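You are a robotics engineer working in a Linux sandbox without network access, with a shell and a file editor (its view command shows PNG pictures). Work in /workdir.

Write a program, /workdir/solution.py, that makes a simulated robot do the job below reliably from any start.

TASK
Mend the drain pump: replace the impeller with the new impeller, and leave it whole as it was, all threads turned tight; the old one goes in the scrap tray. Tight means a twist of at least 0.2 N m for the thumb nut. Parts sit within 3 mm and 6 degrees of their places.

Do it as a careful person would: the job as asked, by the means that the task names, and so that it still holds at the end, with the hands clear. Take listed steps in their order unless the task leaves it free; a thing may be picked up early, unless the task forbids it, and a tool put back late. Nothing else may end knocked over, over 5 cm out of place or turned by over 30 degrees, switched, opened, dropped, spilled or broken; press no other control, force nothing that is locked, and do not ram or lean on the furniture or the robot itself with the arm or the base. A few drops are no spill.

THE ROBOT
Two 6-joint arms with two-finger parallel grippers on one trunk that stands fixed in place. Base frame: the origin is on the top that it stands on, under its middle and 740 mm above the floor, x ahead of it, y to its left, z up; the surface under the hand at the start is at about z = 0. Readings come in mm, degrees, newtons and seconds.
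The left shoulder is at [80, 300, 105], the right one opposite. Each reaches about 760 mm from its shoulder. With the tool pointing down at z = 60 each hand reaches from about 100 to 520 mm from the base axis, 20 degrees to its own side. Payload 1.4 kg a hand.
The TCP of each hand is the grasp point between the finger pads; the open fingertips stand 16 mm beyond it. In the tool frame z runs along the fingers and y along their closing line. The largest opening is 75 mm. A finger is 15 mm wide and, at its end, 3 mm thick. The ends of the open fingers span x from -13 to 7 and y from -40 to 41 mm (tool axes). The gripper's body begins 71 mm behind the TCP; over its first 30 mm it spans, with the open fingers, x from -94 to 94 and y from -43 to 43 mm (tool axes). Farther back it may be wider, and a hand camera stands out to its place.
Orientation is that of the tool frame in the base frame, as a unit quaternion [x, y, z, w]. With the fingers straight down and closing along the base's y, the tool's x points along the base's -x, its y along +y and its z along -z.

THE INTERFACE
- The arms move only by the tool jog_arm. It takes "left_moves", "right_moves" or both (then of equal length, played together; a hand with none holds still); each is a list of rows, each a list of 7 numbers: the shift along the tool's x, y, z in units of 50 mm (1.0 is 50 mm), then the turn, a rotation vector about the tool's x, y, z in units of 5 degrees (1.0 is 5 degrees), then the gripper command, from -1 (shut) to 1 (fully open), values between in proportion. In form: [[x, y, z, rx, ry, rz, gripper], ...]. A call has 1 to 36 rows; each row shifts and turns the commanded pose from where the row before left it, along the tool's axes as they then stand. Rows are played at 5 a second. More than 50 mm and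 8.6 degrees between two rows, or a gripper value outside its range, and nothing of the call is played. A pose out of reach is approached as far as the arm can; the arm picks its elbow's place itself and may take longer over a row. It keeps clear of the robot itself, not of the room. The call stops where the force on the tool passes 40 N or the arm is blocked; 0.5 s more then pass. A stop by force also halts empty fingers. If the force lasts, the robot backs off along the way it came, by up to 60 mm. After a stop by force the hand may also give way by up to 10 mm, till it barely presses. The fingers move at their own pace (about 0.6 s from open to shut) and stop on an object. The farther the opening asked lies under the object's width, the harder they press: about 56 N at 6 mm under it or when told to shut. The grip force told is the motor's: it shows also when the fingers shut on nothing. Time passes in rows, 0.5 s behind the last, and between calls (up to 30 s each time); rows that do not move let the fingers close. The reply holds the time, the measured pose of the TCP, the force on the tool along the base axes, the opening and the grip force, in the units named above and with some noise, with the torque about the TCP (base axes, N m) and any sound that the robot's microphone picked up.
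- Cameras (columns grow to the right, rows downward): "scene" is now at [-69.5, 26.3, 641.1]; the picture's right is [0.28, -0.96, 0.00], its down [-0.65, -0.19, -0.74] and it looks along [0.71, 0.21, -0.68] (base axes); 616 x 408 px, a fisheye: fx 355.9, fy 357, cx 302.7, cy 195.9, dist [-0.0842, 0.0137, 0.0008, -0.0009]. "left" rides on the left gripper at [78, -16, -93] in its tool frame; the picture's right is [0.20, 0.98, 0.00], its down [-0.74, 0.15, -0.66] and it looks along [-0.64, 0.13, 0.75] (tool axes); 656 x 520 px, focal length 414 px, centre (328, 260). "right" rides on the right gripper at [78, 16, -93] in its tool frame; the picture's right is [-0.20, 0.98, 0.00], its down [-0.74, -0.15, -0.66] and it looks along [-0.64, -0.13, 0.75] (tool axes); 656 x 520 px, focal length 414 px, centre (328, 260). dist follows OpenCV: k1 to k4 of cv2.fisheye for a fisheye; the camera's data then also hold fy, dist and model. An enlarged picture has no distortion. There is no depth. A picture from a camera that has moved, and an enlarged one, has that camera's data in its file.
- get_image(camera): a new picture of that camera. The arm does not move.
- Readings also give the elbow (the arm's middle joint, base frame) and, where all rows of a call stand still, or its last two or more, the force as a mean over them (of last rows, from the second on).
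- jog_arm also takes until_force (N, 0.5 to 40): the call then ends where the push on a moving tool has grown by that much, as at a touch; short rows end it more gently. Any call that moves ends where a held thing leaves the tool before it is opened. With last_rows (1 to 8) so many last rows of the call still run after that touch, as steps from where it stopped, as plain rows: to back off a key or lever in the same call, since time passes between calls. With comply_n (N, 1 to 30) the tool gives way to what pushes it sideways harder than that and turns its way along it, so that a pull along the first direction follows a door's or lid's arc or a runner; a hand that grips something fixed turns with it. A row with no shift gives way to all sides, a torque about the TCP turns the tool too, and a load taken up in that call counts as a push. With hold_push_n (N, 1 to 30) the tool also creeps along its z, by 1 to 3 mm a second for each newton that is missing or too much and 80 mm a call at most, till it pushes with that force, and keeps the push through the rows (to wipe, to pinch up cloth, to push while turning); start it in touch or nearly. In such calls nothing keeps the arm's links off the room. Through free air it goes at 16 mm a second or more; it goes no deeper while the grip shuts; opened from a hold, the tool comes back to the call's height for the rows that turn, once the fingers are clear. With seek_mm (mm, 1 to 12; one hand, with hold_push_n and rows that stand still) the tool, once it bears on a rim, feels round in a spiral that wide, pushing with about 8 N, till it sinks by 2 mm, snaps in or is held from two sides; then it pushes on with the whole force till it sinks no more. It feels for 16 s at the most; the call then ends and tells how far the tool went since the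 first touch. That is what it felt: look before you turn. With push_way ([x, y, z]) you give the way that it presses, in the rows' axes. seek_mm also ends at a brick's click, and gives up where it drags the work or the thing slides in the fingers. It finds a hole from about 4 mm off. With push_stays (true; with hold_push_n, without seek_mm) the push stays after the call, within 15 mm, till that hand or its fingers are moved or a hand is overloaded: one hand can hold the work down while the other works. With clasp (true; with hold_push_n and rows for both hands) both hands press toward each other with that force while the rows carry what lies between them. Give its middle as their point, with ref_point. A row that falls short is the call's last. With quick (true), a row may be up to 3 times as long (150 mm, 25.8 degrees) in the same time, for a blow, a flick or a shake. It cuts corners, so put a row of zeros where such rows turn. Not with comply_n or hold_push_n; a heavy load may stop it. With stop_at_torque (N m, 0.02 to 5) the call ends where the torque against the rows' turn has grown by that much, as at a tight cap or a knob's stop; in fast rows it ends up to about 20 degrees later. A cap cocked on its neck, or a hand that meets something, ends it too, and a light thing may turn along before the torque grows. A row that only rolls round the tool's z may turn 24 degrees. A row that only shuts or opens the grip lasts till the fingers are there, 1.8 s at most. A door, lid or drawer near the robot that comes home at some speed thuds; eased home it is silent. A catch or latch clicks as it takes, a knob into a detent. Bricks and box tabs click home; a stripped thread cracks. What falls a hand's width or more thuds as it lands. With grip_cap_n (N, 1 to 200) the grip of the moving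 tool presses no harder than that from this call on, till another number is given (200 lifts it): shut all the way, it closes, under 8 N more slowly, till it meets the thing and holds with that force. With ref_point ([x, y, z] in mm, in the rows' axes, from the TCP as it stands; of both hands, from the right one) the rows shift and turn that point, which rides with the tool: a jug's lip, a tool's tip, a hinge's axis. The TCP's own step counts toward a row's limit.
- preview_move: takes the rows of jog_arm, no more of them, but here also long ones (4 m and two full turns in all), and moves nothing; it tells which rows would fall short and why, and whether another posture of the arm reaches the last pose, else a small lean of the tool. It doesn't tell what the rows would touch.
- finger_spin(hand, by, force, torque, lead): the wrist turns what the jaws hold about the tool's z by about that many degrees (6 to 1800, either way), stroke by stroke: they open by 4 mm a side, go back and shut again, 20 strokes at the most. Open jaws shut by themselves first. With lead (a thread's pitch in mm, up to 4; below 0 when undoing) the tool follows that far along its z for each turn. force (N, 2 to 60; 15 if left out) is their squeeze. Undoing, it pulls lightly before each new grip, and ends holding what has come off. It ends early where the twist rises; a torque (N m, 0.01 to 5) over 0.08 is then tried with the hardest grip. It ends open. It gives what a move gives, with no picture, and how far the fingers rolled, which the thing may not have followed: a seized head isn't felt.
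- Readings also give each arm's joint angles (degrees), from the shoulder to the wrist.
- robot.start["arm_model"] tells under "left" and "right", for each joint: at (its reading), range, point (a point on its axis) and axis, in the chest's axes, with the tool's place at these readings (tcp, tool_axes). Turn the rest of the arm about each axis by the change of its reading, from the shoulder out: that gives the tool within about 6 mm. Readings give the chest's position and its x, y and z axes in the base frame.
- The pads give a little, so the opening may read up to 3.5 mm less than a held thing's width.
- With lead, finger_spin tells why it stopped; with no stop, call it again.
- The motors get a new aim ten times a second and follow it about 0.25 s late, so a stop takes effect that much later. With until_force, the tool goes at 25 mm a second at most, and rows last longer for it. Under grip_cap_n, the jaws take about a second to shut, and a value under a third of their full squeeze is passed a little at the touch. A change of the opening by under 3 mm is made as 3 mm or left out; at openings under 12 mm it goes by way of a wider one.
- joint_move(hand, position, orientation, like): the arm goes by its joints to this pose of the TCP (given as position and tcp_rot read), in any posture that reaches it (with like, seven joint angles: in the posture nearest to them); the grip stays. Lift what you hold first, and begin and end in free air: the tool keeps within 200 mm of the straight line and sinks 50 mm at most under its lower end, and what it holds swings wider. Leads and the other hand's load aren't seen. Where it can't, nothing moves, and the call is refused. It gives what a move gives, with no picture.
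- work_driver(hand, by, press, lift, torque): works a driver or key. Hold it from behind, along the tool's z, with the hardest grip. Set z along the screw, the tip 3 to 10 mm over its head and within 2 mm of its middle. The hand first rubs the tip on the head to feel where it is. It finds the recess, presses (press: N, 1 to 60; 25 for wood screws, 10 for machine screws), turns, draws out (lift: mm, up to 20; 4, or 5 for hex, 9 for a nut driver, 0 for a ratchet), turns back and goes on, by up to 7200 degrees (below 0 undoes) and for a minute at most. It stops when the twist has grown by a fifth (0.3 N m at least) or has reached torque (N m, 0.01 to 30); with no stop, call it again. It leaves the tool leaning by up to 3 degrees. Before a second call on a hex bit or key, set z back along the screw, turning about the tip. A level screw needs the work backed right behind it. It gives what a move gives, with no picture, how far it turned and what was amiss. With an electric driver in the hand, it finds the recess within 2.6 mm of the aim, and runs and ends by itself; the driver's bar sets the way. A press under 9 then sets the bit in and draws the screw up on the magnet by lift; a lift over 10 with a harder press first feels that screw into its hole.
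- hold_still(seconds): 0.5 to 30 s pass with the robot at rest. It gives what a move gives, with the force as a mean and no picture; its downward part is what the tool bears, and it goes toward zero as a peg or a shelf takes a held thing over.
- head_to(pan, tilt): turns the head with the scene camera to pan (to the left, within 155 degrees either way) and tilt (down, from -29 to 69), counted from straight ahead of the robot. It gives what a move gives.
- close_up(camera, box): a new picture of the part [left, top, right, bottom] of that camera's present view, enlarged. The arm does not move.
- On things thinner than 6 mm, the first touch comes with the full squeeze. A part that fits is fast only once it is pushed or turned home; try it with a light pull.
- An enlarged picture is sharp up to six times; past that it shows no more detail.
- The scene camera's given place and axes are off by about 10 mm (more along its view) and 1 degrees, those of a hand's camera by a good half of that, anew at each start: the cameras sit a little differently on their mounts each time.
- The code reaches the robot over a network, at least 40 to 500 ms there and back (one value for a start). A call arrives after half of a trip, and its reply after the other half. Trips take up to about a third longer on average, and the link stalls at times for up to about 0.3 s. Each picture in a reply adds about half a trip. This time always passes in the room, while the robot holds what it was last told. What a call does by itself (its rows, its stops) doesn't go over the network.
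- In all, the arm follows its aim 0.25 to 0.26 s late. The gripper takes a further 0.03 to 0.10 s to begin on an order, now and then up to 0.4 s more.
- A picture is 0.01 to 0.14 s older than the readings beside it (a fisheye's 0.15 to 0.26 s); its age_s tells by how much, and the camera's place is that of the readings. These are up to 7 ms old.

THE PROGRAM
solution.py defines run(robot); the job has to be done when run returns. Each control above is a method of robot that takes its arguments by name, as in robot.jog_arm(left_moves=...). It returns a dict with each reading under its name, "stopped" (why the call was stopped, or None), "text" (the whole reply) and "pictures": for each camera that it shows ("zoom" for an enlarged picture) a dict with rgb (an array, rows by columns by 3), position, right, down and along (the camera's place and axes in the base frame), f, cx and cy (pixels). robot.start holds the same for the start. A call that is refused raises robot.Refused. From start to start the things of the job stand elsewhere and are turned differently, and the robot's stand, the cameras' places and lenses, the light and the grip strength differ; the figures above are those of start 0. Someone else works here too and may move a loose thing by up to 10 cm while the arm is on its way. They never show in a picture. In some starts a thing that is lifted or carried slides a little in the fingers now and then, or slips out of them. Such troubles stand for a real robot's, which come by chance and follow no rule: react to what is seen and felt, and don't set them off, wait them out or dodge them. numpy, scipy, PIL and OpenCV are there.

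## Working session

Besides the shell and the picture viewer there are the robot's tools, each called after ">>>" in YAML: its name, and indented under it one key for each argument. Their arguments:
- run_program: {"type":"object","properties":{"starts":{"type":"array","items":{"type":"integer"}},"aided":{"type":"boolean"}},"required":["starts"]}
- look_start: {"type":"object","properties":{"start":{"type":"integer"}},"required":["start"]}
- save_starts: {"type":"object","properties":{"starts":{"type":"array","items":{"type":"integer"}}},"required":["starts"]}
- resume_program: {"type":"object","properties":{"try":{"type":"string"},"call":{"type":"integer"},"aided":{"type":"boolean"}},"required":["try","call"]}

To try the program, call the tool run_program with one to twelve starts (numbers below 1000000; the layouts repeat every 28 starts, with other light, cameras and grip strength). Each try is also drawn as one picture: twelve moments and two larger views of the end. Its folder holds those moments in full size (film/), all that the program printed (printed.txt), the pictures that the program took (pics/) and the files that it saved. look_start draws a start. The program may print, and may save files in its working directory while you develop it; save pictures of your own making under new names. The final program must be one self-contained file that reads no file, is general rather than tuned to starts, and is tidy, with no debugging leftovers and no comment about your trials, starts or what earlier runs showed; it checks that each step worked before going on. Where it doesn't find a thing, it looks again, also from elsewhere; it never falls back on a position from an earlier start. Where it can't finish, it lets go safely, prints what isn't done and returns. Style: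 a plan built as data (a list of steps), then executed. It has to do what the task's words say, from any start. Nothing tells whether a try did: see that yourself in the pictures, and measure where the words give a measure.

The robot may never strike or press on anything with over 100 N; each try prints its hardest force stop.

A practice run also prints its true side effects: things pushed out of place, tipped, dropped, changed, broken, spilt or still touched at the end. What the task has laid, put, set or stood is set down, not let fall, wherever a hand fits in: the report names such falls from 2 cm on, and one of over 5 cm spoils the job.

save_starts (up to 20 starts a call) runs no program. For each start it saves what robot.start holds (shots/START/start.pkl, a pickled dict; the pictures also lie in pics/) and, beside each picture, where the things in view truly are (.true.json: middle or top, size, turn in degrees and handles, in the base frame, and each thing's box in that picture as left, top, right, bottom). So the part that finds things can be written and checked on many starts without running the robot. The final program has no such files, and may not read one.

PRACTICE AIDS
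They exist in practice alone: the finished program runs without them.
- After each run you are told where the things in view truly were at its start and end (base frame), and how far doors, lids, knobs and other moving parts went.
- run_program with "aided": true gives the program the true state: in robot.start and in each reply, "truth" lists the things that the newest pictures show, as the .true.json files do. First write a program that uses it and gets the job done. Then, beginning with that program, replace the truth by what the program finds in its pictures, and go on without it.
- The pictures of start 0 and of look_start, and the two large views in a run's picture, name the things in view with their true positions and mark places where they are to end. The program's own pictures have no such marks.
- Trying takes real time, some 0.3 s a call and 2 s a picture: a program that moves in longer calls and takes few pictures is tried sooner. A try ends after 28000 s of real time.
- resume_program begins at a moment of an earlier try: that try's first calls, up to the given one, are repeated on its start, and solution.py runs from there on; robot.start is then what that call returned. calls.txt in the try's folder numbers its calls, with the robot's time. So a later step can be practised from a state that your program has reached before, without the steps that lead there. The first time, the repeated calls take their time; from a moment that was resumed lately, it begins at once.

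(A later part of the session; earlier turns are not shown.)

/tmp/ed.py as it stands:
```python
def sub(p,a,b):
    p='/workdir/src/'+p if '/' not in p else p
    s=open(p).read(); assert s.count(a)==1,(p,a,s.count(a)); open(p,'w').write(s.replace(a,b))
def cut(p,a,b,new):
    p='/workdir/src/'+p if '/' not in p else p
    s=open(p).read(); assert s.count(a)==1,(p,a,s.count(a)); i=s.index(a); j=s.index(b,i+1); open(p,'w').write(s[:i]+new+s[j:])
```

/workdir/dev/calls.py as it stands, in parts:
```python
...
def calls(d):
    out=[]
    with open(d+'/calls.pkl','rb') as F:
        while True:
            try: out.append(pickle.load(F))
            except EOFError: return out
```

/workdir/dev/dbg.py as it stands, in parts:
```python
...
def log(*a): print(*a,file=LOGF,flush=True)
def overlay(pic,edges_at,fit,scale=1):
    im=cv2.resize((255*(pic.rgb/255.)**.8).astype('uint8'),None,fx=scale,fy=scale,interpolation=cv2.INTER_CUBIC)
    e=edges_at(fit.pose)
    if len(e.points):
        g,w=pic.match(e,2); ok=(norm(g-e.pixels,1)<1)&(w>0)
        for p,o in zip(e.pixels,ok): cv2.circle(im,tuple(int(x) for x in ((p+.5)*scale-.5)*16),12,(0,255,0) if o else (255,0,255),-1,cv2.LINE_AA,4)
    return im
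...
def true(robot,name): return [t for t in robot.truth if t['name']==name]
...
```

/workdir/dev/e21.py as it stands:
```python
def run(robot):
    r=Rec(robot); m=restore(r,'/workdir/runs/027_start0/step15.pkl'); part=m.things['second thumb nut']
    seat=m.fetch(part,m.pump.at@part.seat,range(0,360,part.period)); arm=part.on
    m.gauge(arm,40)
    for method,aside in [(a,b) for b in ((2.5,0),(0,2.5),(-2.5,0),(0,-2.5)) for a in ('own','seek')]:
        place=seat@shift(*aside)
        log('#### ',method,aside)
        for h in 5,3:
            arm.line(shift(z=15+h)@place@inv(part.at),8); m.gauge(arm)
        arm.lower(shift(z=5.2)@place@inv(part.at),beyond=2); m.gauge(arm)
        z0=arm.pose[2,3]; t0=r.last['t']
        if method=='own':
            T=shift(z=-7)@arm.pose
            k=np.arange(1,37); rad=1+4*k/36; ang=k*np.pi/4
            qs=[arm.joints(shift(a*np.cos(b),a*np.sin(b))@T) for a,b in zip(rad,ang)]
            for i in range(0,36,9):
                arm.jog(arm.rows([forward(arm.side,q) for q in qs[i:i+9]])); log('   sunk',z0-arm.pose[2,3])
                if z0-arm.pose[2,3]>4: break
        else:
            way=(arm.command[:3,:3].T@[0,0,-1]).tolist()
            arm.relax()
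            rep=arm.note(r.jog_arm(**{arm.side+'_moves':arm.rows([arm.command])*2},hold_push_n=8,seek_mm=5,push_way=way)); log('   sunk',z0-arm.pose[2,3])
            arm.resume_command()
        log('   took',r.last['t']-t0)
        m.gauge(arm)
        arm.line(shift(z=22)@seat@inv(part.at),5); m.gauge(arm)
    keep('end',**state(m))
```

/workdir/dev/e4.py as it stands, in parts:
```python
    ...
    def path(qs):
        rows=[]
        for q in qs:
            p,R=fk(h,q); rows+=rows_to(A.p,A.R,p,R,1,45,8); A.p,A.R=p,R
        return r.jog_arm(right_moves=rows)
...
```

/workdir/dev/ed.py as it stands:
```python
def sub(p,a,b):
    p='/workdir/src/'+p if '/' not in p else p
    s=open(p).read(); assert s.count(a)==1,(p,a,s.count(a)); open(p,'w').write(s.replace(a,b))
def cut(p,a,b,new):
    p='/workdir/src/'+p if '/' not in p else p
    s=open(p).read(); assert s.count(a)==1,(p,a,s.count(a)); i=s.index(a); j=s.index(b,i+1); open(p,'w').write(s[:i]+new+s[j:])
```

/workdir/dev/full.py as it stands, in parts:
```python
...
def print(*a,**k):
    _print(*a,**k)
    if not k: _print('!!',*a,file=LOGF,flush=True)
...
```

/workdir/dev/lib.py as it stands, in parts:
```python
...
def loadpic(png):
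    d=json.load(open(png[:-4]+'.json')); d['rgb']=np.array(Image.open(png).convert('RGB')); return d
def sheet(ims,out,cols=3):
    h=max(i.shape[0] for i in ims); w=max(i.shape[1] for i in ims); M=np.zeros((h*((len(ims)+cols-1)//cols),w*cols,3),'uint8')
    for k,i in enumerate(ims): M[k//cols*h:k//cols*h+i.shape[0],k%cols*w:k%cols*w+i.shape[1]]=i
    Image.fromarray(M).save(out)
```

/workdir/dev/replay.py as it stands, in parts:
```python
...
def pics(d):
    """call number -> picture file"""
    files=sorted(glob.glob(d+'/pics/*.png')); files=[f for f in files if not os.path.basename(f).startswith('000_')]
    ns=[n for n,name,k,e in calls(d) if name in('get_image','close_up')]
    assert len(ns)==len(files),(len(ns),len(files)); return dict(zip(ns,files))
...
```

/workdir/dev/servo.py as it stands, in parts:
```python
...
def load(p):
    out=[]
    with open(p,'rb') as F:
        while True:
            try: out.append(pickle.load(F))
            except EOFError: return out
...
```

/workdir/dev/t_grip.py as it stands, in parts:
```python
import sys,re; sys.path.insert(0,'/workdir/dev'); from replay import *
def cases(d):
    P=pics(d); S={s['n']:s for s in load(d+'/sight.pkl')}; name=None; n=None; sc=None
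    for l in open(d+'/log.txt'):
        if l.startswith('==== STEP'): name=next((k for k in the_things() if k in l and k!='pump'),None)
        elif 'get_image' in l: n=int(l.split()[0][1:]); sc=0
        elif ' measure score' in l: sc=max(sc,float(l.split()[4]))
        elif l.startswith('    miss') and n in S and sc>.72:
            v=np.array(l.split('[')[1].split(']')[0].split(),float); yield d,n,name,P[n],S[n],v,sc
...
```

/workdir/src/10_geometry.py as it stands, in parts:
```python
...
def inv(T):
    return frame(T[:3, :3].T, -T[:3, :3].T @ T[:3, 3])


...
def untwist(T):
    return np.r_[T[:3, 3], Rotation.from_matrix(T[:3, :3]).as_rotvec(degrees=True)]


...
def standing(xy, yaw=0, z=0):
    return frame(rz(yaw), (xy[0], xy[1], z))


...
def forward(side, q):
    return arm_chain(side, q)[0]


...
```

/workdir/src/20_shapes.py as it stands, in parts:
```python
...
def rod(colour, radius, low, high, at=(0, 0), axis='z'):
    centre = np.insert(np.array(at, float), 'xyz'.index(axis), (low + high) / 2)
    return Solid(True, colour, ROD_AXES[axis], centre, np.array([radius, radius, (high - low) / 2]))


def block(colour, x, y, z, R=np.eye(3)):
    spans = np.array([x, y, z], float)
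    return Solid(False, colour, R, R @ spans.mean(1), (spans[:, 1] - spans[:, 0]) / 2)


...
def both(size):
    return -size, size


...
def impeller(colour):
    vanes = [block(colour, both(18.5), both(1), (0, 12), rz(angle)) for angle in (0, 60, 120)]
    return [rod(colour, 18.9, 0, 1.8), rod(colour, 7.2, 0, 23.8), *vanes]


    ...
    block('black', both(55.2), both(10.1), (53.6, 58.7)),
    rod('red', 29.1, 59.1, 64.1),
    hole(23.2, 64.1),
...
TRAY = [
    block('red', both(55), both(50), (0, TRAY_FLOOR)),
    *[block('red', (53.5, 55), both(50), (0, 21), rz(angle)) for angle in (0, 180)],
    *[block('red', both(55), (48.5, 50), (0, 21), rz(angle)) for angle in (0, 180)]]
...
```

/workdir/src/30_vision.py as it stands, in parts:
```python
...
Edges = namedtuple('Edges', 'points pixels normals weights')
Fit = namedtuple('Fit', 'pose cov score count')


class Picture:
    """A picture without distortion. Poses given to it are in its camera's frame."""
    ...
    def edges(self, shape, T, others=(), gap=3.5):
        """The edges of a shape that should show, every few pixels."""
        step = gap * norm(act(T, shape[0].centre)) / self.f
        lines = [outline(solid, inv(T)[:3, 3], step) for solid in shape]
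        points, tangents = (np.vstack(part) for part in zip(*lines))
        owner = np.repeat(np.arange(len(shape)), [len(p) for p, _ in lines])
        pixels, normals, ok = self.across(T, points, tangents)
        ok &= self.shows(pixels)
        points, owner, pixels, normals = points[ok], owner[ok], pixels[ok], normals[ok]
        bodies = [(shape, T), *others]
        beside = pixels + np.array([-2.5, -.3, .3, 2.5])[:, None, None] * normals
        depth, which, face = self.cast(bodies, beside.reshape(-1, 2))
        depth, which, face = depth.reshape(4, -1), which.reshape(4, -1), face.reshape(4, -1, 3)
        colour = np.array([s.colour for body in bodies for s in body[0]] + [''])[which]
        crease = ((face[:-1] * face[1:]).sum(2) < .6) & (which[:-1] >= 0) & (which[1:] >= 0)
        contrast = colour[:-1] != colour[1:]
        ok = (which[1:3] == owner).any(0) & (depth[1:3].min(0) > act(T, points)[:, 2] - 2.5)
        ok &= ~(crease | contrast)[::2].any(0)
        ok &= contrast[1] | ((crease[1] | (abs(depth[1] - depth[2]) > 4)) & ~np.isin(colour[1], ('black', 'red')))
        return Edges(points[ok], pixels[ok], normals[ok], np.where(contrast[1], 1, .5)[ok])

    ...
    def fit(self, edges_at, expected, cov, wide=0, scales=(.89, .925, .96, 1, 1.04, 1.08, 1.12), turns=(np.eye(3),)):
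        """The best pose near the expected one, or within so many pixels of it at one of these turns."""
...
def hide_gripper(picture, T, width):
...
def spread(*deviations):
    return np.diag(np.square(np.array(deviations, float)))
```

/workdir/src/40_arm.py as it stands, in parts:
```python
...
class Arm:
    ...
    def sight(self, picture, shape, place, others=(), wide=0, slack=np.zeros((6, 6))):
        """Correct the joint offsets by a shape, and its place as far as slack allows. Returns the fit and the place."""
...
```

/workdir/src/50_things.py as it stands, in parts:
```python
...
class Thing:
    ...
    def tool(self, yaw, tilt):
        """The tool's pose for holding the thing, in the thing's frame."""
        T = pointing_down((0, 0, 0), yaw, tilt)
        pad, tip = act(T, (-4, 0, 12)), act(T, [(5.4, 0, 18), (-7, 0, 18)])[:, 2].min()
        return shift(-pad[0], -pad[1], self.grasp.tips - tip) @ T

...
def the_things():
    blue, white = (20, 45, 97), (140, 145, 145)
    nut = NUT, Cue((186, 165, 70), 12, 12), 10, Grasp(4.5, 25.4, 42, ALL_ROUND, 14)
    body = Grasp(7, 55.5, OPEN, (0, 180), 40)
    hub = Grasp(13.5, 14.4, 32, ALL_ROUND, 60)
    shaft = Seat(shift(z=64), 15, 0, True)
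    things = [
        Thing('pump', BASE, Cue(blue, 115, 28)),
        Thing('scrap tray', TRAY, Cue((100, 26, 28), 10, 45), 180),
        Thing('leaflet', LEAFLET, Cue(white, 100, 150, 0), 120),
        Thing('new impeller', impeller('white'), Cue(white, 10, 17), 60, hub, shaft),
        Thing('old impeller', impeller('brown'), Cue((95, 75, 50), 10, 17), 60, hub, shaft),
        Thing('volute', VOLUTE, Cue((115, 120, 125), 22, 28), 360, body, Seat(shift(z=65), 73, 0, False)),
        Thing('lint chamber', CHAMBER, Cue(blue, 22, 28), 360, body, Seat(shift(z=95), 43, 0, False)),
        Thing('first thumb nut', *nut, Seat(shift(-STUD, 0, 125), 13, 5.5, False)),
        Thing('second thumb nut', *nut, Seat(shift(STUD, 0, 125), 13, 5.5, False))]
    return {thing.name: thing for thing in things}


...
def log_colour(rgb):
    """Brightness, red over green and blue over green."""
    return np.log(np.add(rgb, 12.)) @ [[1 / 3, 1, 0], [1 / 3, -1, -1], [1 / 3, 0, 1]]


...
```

View /tmp/m2.png

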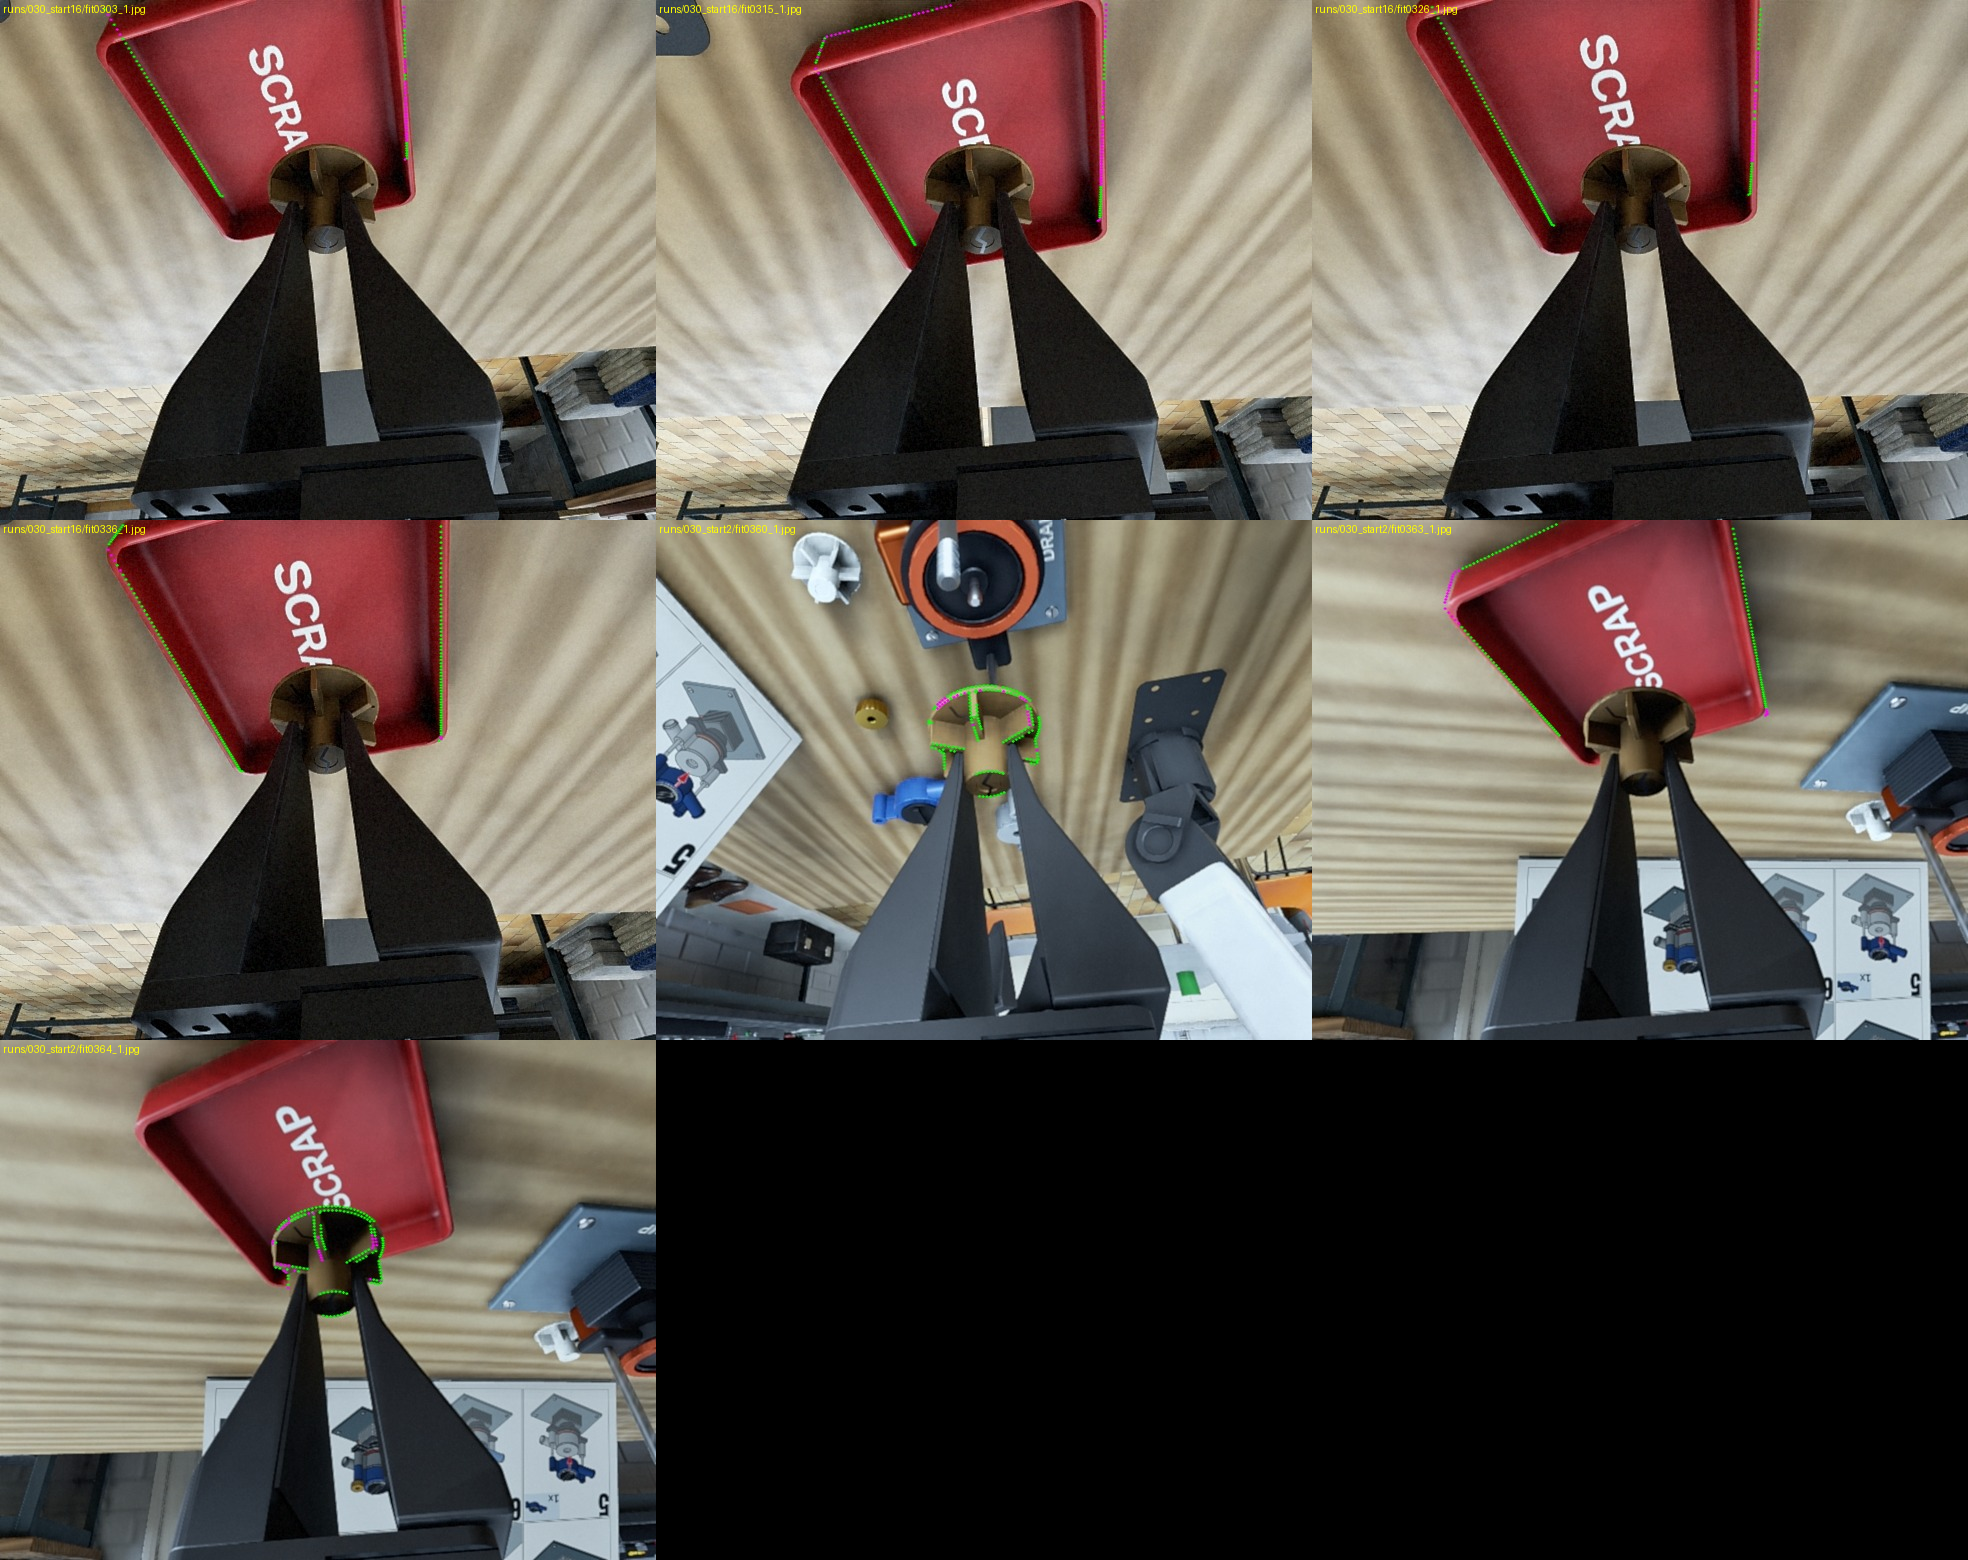

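```bash
cd /workdir && python - <<'EOF'
import json
for t in json.load(open('shots/0/pics/000_scene.true.json')) if False else []: pass
import glob
f=glob.glob('shots/0/**/*scene*.true.json',recursive=True)[0]
d=json.load(open(f)); d=d if isinstance(d,list) else d.get('things',d)
for t in d: print(t)
EOF
PYTHONPATH=dev python - <<'EOF'
from ed import *
sub('20_shapes.py',"rod('red', 29.1, 59.1, 64.1)","rod('orange', 29.1, 59.1, 64.1)")
sub('30_vision.py',"        crease = ((face[:-1] * face[1:]).sum(2) < .6) & (which[:-1] >= 0) & (which[1:] >= 0)\n",
"        crease = ((face[:-1] * face[1:]).sum(2) < .6) & (which[:-1] >= 0) & (which[1:] >= 0) & (colour[1:] != 'red')\n")
sub('30_vision.py',"        ok &= contrast[1] | ((crease[1] | (abs(depth[1] - depth[2]) > 4)) & ~np.isin(colour[1], ('black', 'red')))\n",
"        ok &= contrast[1] | ((crease[1] | (abs(depth[1] - depth[2]) > 4)) & ~np.isin(colour[1], POOR_IN_SHADING))\n")
sub('30_vision.py',"Fit = namedtuple('Fit', 'pose cov score count')\n","Fit = namedtuple('Fit', 'pose cov score count')\nPOOR_IN_SHADING = 'black', 'orange', 'red'\n")
EOF
cat > dev/t_tray.py <<'EOF'
import sys,re; sys.path.insert(0,'/workdir/dev'); from replay import *
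def redness(rgb): return np.dstack([255 * np.clip(log_colour(rgb)[..., 1] - .2, 0, 1)] * 3).astype(np.uint8)
ims=[]
for d in ['runs/030_start16','runs/030_start2','runs/030_start4','runs/030_start9','runs/027_start0','runs/027_start1','runs/027_start3']:
    P=pics(d); C=list(calls(d))
    for s in load(d+'/sight.pkl'):
        if s['solids']==len(TRAY) and s['width']<20 and abs(s['place'][2,3])<.1 and 'tray' in [l for l in open(d+'/log.txt') if l.startswith('==== STEP') and int(l.split('at call')[1].split()[0])<s['n']][-1]:
            data=loadpic(P[s['n']]); raw=Picture(data); p=Picture(dict(data,rgb=redness(data['rgb']))); cam=forward(s['side'],s['q']+s['before'])@s['eye']; hide_gripper(p,inv(s['eye']),s['width']); raw.hidden=p.hidden
            tr=[t for n,_,_,e in C if n<=s['n'] for t in e.get('truth') or [] if t['name']=='scrap tray'][-1]
            place=standing(tr['centre'],tr['yaw']); others=[(impeller('brown'),inv(s['eye'])@inv(the_things()['old impeller'].tool(0,10)))]
            line=f"{d[-8:]} {s['n']}"
            for grow in (0,1,2):
                shape=[block('red',both(55+grow),both(50+grow),(0,21.5))]
                f=p.fit(lambda T:p.edges(shape,T,others),inv(cam)@place,spread(12,12,6,1,1,4),60)
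                line+=f' | {f.score:.2f} {f.count} {untwist(inv(place)@cam@f.pose)[[0,1,2,5]].round(1)}'
            f=p.fit(lambda T:p.edges(TRAY,T,others),inv(cam)@place,spread(12,12,6,1,1,4),60); print(line,'hollow',round(f.score,2),f.count)
            ims.append(overlay(p,lambda T:p.edges(TRAY,T,others),f.pose)[:360])
sheet(ims[:9],'/tmp/m2.png')
EOF
python dev/t_tray.py
```

```text
{'name': 'pump volute', 'centre': [250.0, 44.0, 80.0], 'size': [120.0, 56.0, 30.0], 'yaw': -90.0, 'tilt': 0, 'foot_top_z': [65.0, 95.0], 'box': [312, 299, 376, 321]}
{'name': 'lint chamber', 'centre': [250.0, 57.0, 112.0], 'size': [122.0, 56.0, 34.0], 'yaw': -90.0, 'tilt': 0, 'foot_top_z': [95.0, 129.0], 'box': [298, 279, 370, 315]}
{'name': 'new impeller', 'centre': [130.0, -131.0, 12.0], 'size': [38.0, 38.0, 24.0], 'yaw': -48.0, 'tilt': 0, 'foot_top_z': [0.0, 24.0], 'box': [399, 381, 423, 403]}
{'name': 'thumb nut', 'centre': [250.0, 96.0, 132.0], 'size': [26.0, 26.0, 15.0], 'yaw': -90.0, 'tilt': 0, 'foot_top_z': [125.0, 140.0], 'box': [307, 275, 323, 290]}
{'name': 'thumb nut', 'centre': [250.0, 4.0, 132.0], 'size': [26.0, 26.0, 15.0], 'yaw': -90.0, 'tilt': 0, 'foot_top_z': [125.0, 140.0], 'box': [359, 286, 376, 302]}
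{'name': 'scrap', 'top': [269.0, -249.0, 4.0], 'size': [104.0, 94.0], 'yaw': -51.0}
{'name': 'scrap tray', 'centre': [269.0, -249.0, 11.0], 'size': [110.0, 100.0, 22.0], 'yaw': -51.0, 'tilt': 0, 'foot_top_z': [0.0, 22.0], 'box': [436, 304, 508, 372]}
{'name': 'pump leaflet', 'centre': [521.0, 12.0, 133.0], 'size': [420.0, 193.0, 265.0], 'yaw': -94.0, 'tilt': 0, 'foot_top_z': [0.0, 265.0], 'box': [281, 107, 487, 287]}
_start16 303 | 0.83 175 [ 17.9 -11.7  -4.    1.8] | 0.72 129 [ -7.8  -8.9 -18.8   2. ] | 0.76 153 [  1.4 -13.9  -5.8   1.9] hollow 0.78 146
_start16 315 | 0.54 143 [ 1.6  0.7 -2.5  0.1] | 0.70 185 [16.7 -2.4 14.5  2.4] | 0.52 170 [ 8.2 -3.8 10.1  0.3] hollow 0.53 138
_start16 326 | 0.76 173 [14.5 -4.3 16.7  1.9] | 0.65 153 [22.5 -0.6 -3.3  2.2] | 0.79 175 [20.5 -5.  11.9  1.9] hollow 0.65 152
_start16 336 | 0.77 173 [16.3 -3.6 17.3  2. ] | 0.61 153 [22.5  0.2 -3.   2.4] | 0.77 175 [22.5 -4.2 12.5  2. ] hollow 0.78 163
0_start2 363 | 0.84 197 [-4.2  9.6 -8.8  0.5] | 0.83 200 [-4.9  8.4 -9.   0.6] | 0.84 197 [ -8.3  11.1 -14.    0.5] hollow 0.84 192
0_start4 286 | 0.81 177 [ 4.5 -1.1 -3.3  0.3] | 0.82 176 [ 6.3  2.3 -8.4  0.2] | 0.81 179 [ 5.1  2.7 -8.3  0.3] hollow 0.81 166
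0_start9 312 | 0.79 136 [-10.7  -1.4  -4.8   0.4] | 0.80 135 [-9.6 -3.  -7.4  0.4] | 0.80 138 [ -8.5  -4.6 -10.    0.4] hollow 0.81 128
7_start0 276 | 0.92 154 [-1.   1.1 -5.6  0.3] | 0.92 154 [-1.3  3.2 -8.   0.3] | 0.92 153 [ -1.6   5.2 -10.4   0.3] hollow 0.91 147
7_start1 294 | 0.86 162 [-0.5  8.8 -1.  -0. ] | 0.87 161 [-0.9 10.7 -3.4 -0. ] | 0.87 163 [-1.3 12.7 -5.7 -0. ] hollow 0.87 156
7_start3 320 | 0.85 136 [  2.5 -15.9 -14.8  -0.1] | 0.82 181 [-6.7 -2.1 -4.3 -0.4] | 0.82 181 [-5.8 -4.2 -6.7 -0.4] hollow 0.82 176
```

View /tmp/m2.png

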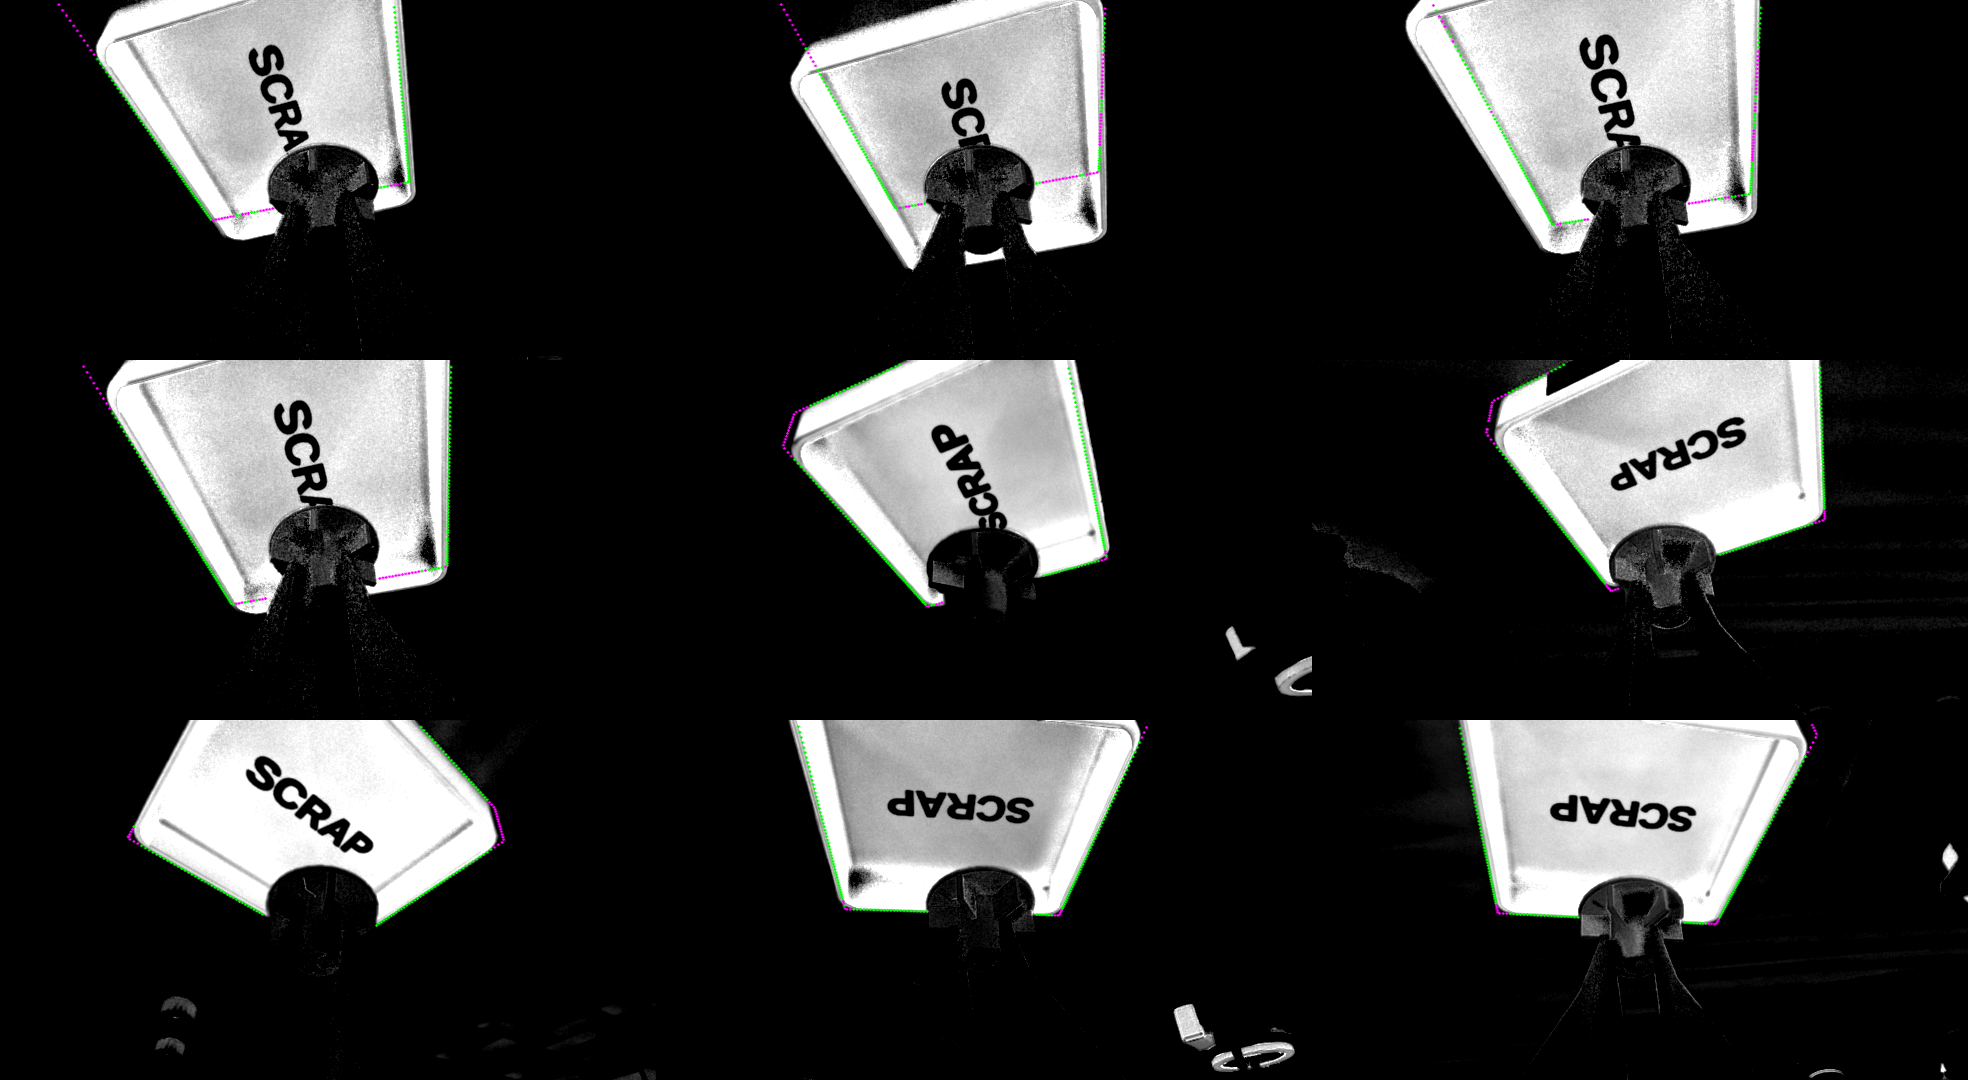

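```bash
cd /workdir && sed -i 's/np.clip(log_colour(rgb)\[..., 1\] - .2, 0, 1)/np.clip(5 * log_colour(rgb)[..., 1] - 1.6, 0, 1)/' dev/t_tray.py && python dev/t_tray.py
```

```text
_start16 303 | 0.73 175 [ 10.9 -10.1   3.    2.1] | 0.73 176 [ 12.9 -10.7   0.4   2.1] | 0.73 177 [ 14.9 -11.2  -2.3   2.1] hollow 0.74 170
_start16 315 | 0.69 185 [13.9 -2.1 17.1  2.4] | 0.69 185 [16.  -2.4 14.7  2.3] | 0.69 185 [17.8 -2.8 12.3  2.3] hollow 0.66 180
_start16 326 | 0.85 183 [23.1 -4.1 17.3  1.9] | 0.85 181 [25.1 -4.4 14.8  1.9] | 0.85 181 [27.  -4.8 12.4  1.9] hollow 0.75 164
_start16 336 | 0.82 184 [23.3 -3.3 17.9  2.1] | 0.82 184 [25.4 -3.6 15.4  2.1] | 0.83 184 [27.4 -4.  13.   2.1] hollow 0.75 163
0_start2 363 | 0.81 200 [-2.7  7.5 -6.1  0.5] | 0.82 200 [-4.7  8.2 -8.6  0.5] | 0.82 200 [ -6.7   8.9 -11.1   0.6] hollow 0.82 194
0_start4 286 | 0.79 178 [ 4.4 -1.5 -2.8  0.3] | 0.79 179 [ 4.7  0.4 -5.3  0.3] | 0.79 179 [ 5.   2.3 -7.8  0.3] hollow 0.8 173
0_start9 312 | 0.79 138 [-10.9  -1.2  -4.3   0.3] | 0.80 138 [-9.6 -2.9 -7.   0.4] | 0.80 138 [-8.6 -4.4 -9.5  0.3] hollow 0.79 131
7_start0 276 | 0.89 155 [ 0.4 -1.7 -2.8  0.5] | 0.89 155 [ 0.1  0.3 -5.2  0.5] | 0.89 155 [-0.2  2.3 -7.6  0.5] hollow 0.89 150
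7_start1 294 | 0.86 162 [-0.5  8.8 -0.7 -0.1] | 0.86 164 [-0.9 10.8 -3.  -0.1] | 0.87 163 [-1.3 12.7 -5.4 -0.1] hollow 0.86 156
7_start3 320 | 0.84 182 [-7.7  0.3 -1.3 -0.4] | 0.83 182 [-6.8 -1.8 -3.8 -0.4] | 0.83 182 [-5.9 -3.8 -6.3 -0.4] hollow 0.83 176
```

View /tmp/m2.png

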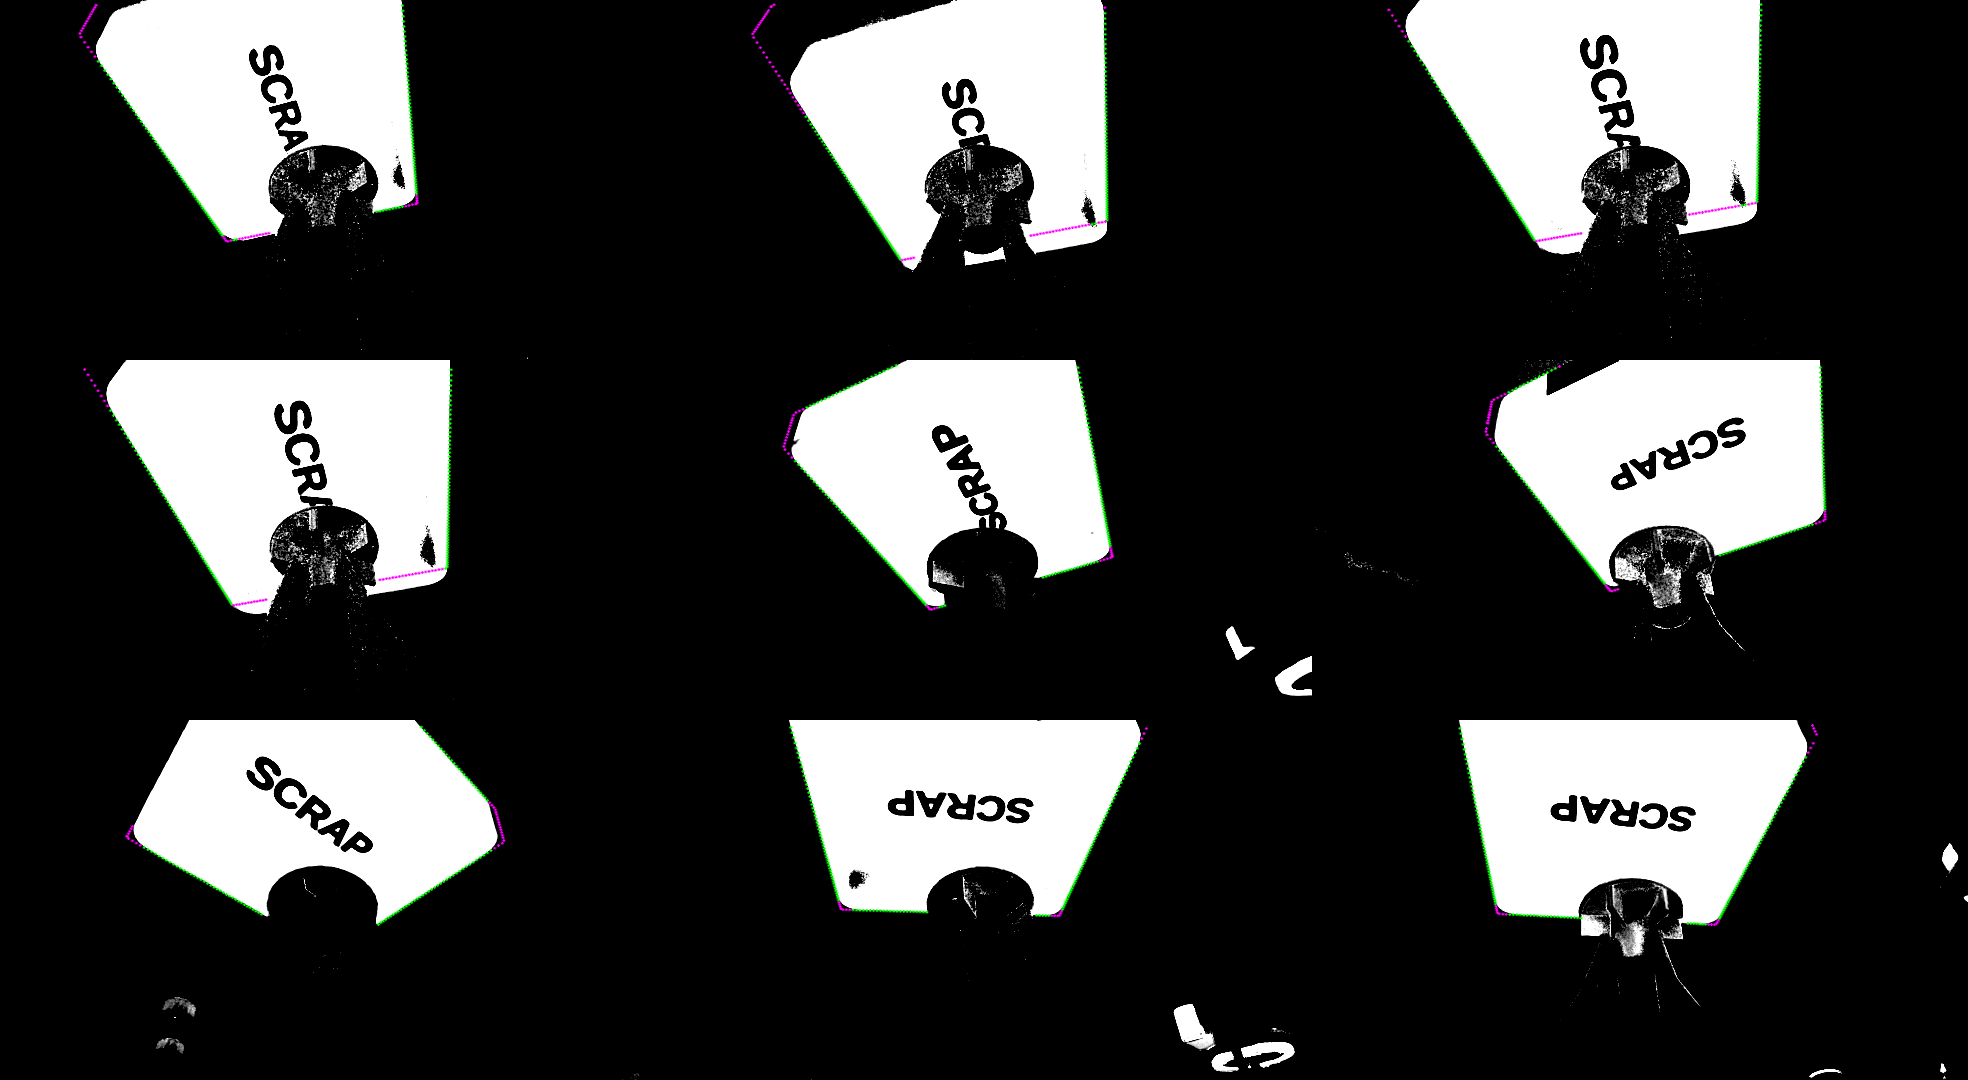

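```bash
cd /workdir && python - <<'EOF'
import pickle,collections
S=collections.defaultdict(lambda: collections.defaultdict(list))
for n in range(18):
    seen=set()
    for V in pickle.load(open(f'dev/survey/{n}.pkl','rb'))['views']:
        for t in V['truth']:
            k=(t['name'],tuple(t['size']))
            if k not in seen: seen.add(k); S[t['name']][tuple(t['size'])].append(n)
for k,v in S.items(): print(k,dict(v))
EOF
grep TRUTH runs/030_start16/log.txt | grep -o "('scrap tray[^)]*)" | uniq -c;  grep BELIEF runs/030_start16/log.txt | grep -o "('scrap tra[^)]*)" | uniq -c
```

```text
pump volute {(120.0, 56.0, 30.0): [0, 1, 2, 3, 4, 5, 6, 7, 8, 9, 10, 11, 12, 13, 14, 15, 16, 17]}
lint chamber {(122.0, 56.0, 34.0): [0, 1, 2, 3, 4, 5, 6, 7, 8, 9, 10, 11, 12, 13, 14, 15, 16, 17]}
new impeller {(38.0, 38.0, 24.0): [0, 1, 3, 4, 5, 6, 7, 8, 9, 10, 11, 12, 13, 14, 15, 16, 17]}
thumb nut {(26.0, 26.0, 15.0): [0, 1, 2, 3, 4, 5, 6, 7, 8, 9, 10, 11, 12, 13, 14, 15, 16, 17]}
scrap {(104.0, 94.0): [0, 1, 2, 3, 4, 5, 6, 7, 8, 9, 10, 11, 12, 13, 14, 15, 17]}
scrap tray {(110.0, 100.0, 22.0): [0, 1, 2, 3, 4, 5, 6, 7, 8, 9, 10, 11, 12, 13, 14, 15, 16, 17]}
pump leaflet {(420.0, 193.0, 265.0): [0, 1, 2, 3, 4, 5, 6, 7, 8, 10, 11, 12, 13, 14, 15, 16, 17]}
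seal ring {(58.0, 58.0, 5.0): [8, 9]}
     10 ('scrap tray', [185.0, -436.0, 11.0], -75.0, 0)
      5 ('scrap tray', [185.0, -437.0, 11.0], -75.0, 0)
      8 ('scrap tra', [192.4, -443.6, 0.0], -75)
      5 ('scrap tra', [180.4, -452.1, 0.0], -73)
```

```bash
cd /workdir && cat > /tmp/t.py <<'EOF'
import sys,re; sys.path.insert(0,'/workdir/dev'); from replay import *
def redness(rgb): return np.dstack([255 * np.clip(5*log_colour(rgb)[..., 1] - 1.6, 0, 1)] * 3).astype(np.uint8)
ims=[]; d='runs/030_start16'; P=pics(d); S=load(d+'/sight.pkl'); o=[s for s in S if s['n']==303][0]['before']
for s in S:
    if s['n'] in(303,315,326):
        data=loadpic(P[s['n']]); p=Picture(dict(data,rgb=redness(data['rgb']))); cam=forward(s['side'],s['q']+o)@s['eye']; hide_gripper(p,inv(s['eye']),s['width'])
        others=[(impeller('brown'),inv(s['eye'])@inv(the_things()['old impeller'].tool(0,10)))]
        for yaw in (-75,15):
            place=standing((185,-436),yaw)
            f=p.fit(lambda T:p.edges(TRAY,T,others),inv(cam)@place,spread(12,12,12,3,3,4),60); print(s['n'],yaw,round(f.score,2),f.count,untwist(inv(place)@cam@f.pose))
            ims.append(overlay(p,lambda T:p.edges(TRAY,T,others),f.pose)[:360])
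sheet(ims[:9],'/tmp/m2.png',2)
EOF
python /tmp/t.py; awk '/==== STEP 0/,/==== STEP 1 /' runs/030_start16/log.txt | grep -A3 "search_view scrap" | cut -c1-150
```

```text
303 -75 0.79 168 [ 12.27 -10.24   2.91  -1.98  -0.38   2.06]
303 15 0.72 148 [-12.93  -7.19  -7.88  -0.4   -2.58   2.07]
315 -75 0.86 208 [12.46 -9.05  1.74 -2.27 -0.12  2.4 ]
315 15 0.71 200 [-11.57 -11.67 -10.23  -0.39   0.42   2.44]
326 -75 0.85 172 [ 11.75 -10.4    1.55  -1.65  -0.3    2.28]
326 15 0.64 202 [-12.04 -26.08  -8.93  -0.19  -2.32   2.3 ]
  > search_view scrap tray scene 
#4 close_up {'camera': 'scene', 'box': [432, 148, 556, 273]}
   fit 4.1 examine score 0.71 n 18 moved [ 27.88  24.6    7.03  -0.07  -0.12 -88.79] sd [12.4   8.03 13.6   1.77  2.    8.51] 1.0s
   fit 4.1 examine score 0.48 n 42 moved [ 3.49 -0.48 -0.96  0.51  0.02  0.1 ] sd [11.39  4.42 13.53  1.7   1.99  4.69] 0.9s
--
  > search_view scrap tray scene 
#12 head_to {'pan': -55, 'tilt': 55}
#13 get_image {'camera': 'scene'}
  > search_view scrap tray scene 
#14 head_to {'pan': 0, 'tilt': 38}
#15 get_image {'camera': 'scene'}
  > search_view scrap tray scene 
#16 close_up {'camera': 'scene', 'box': [437, 286, 559, 408]}
   fit 16.1 examine score 0.06 n 17 moved [ 0.09  6.73  1.75 -0.03  0.02 -0.6 ] sd [25.   10.46 13.78  2.    2.    9.86] 1.2s
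   fit 16.1 examine score 0.14 n 16 moved [-0.03  7.06  1.85 -0.02  0.03 89.89] sd [10.5  25.   13.76  2.    2.    8.98] 1.2s
--
  > search_view scrap tray scene 
#19 head_to {'pan': -125, 'tilt': 64}
#20 get_image {'camera': 'scene'}
  > search_view scrap tray scene 
#21 close_up {'camera': 'scene', 'box': [0, 197, 120, 317]}
   fit 21.1 examine score 0.78 n 27 moved [-34.65  19.95   5.54   0.04  -0.11 -25.64] sd [ 5.68 25.   14.61  1.99  2.    0.98] 1.2s
   fit 21.1 examine score 0.60 n 30 moved [ 0.44 -0.33 -0.17 -0.    0.   -0.08] sd [ 5.6  23.77 14.4   1.99  2.    1.13] 0.8s
```

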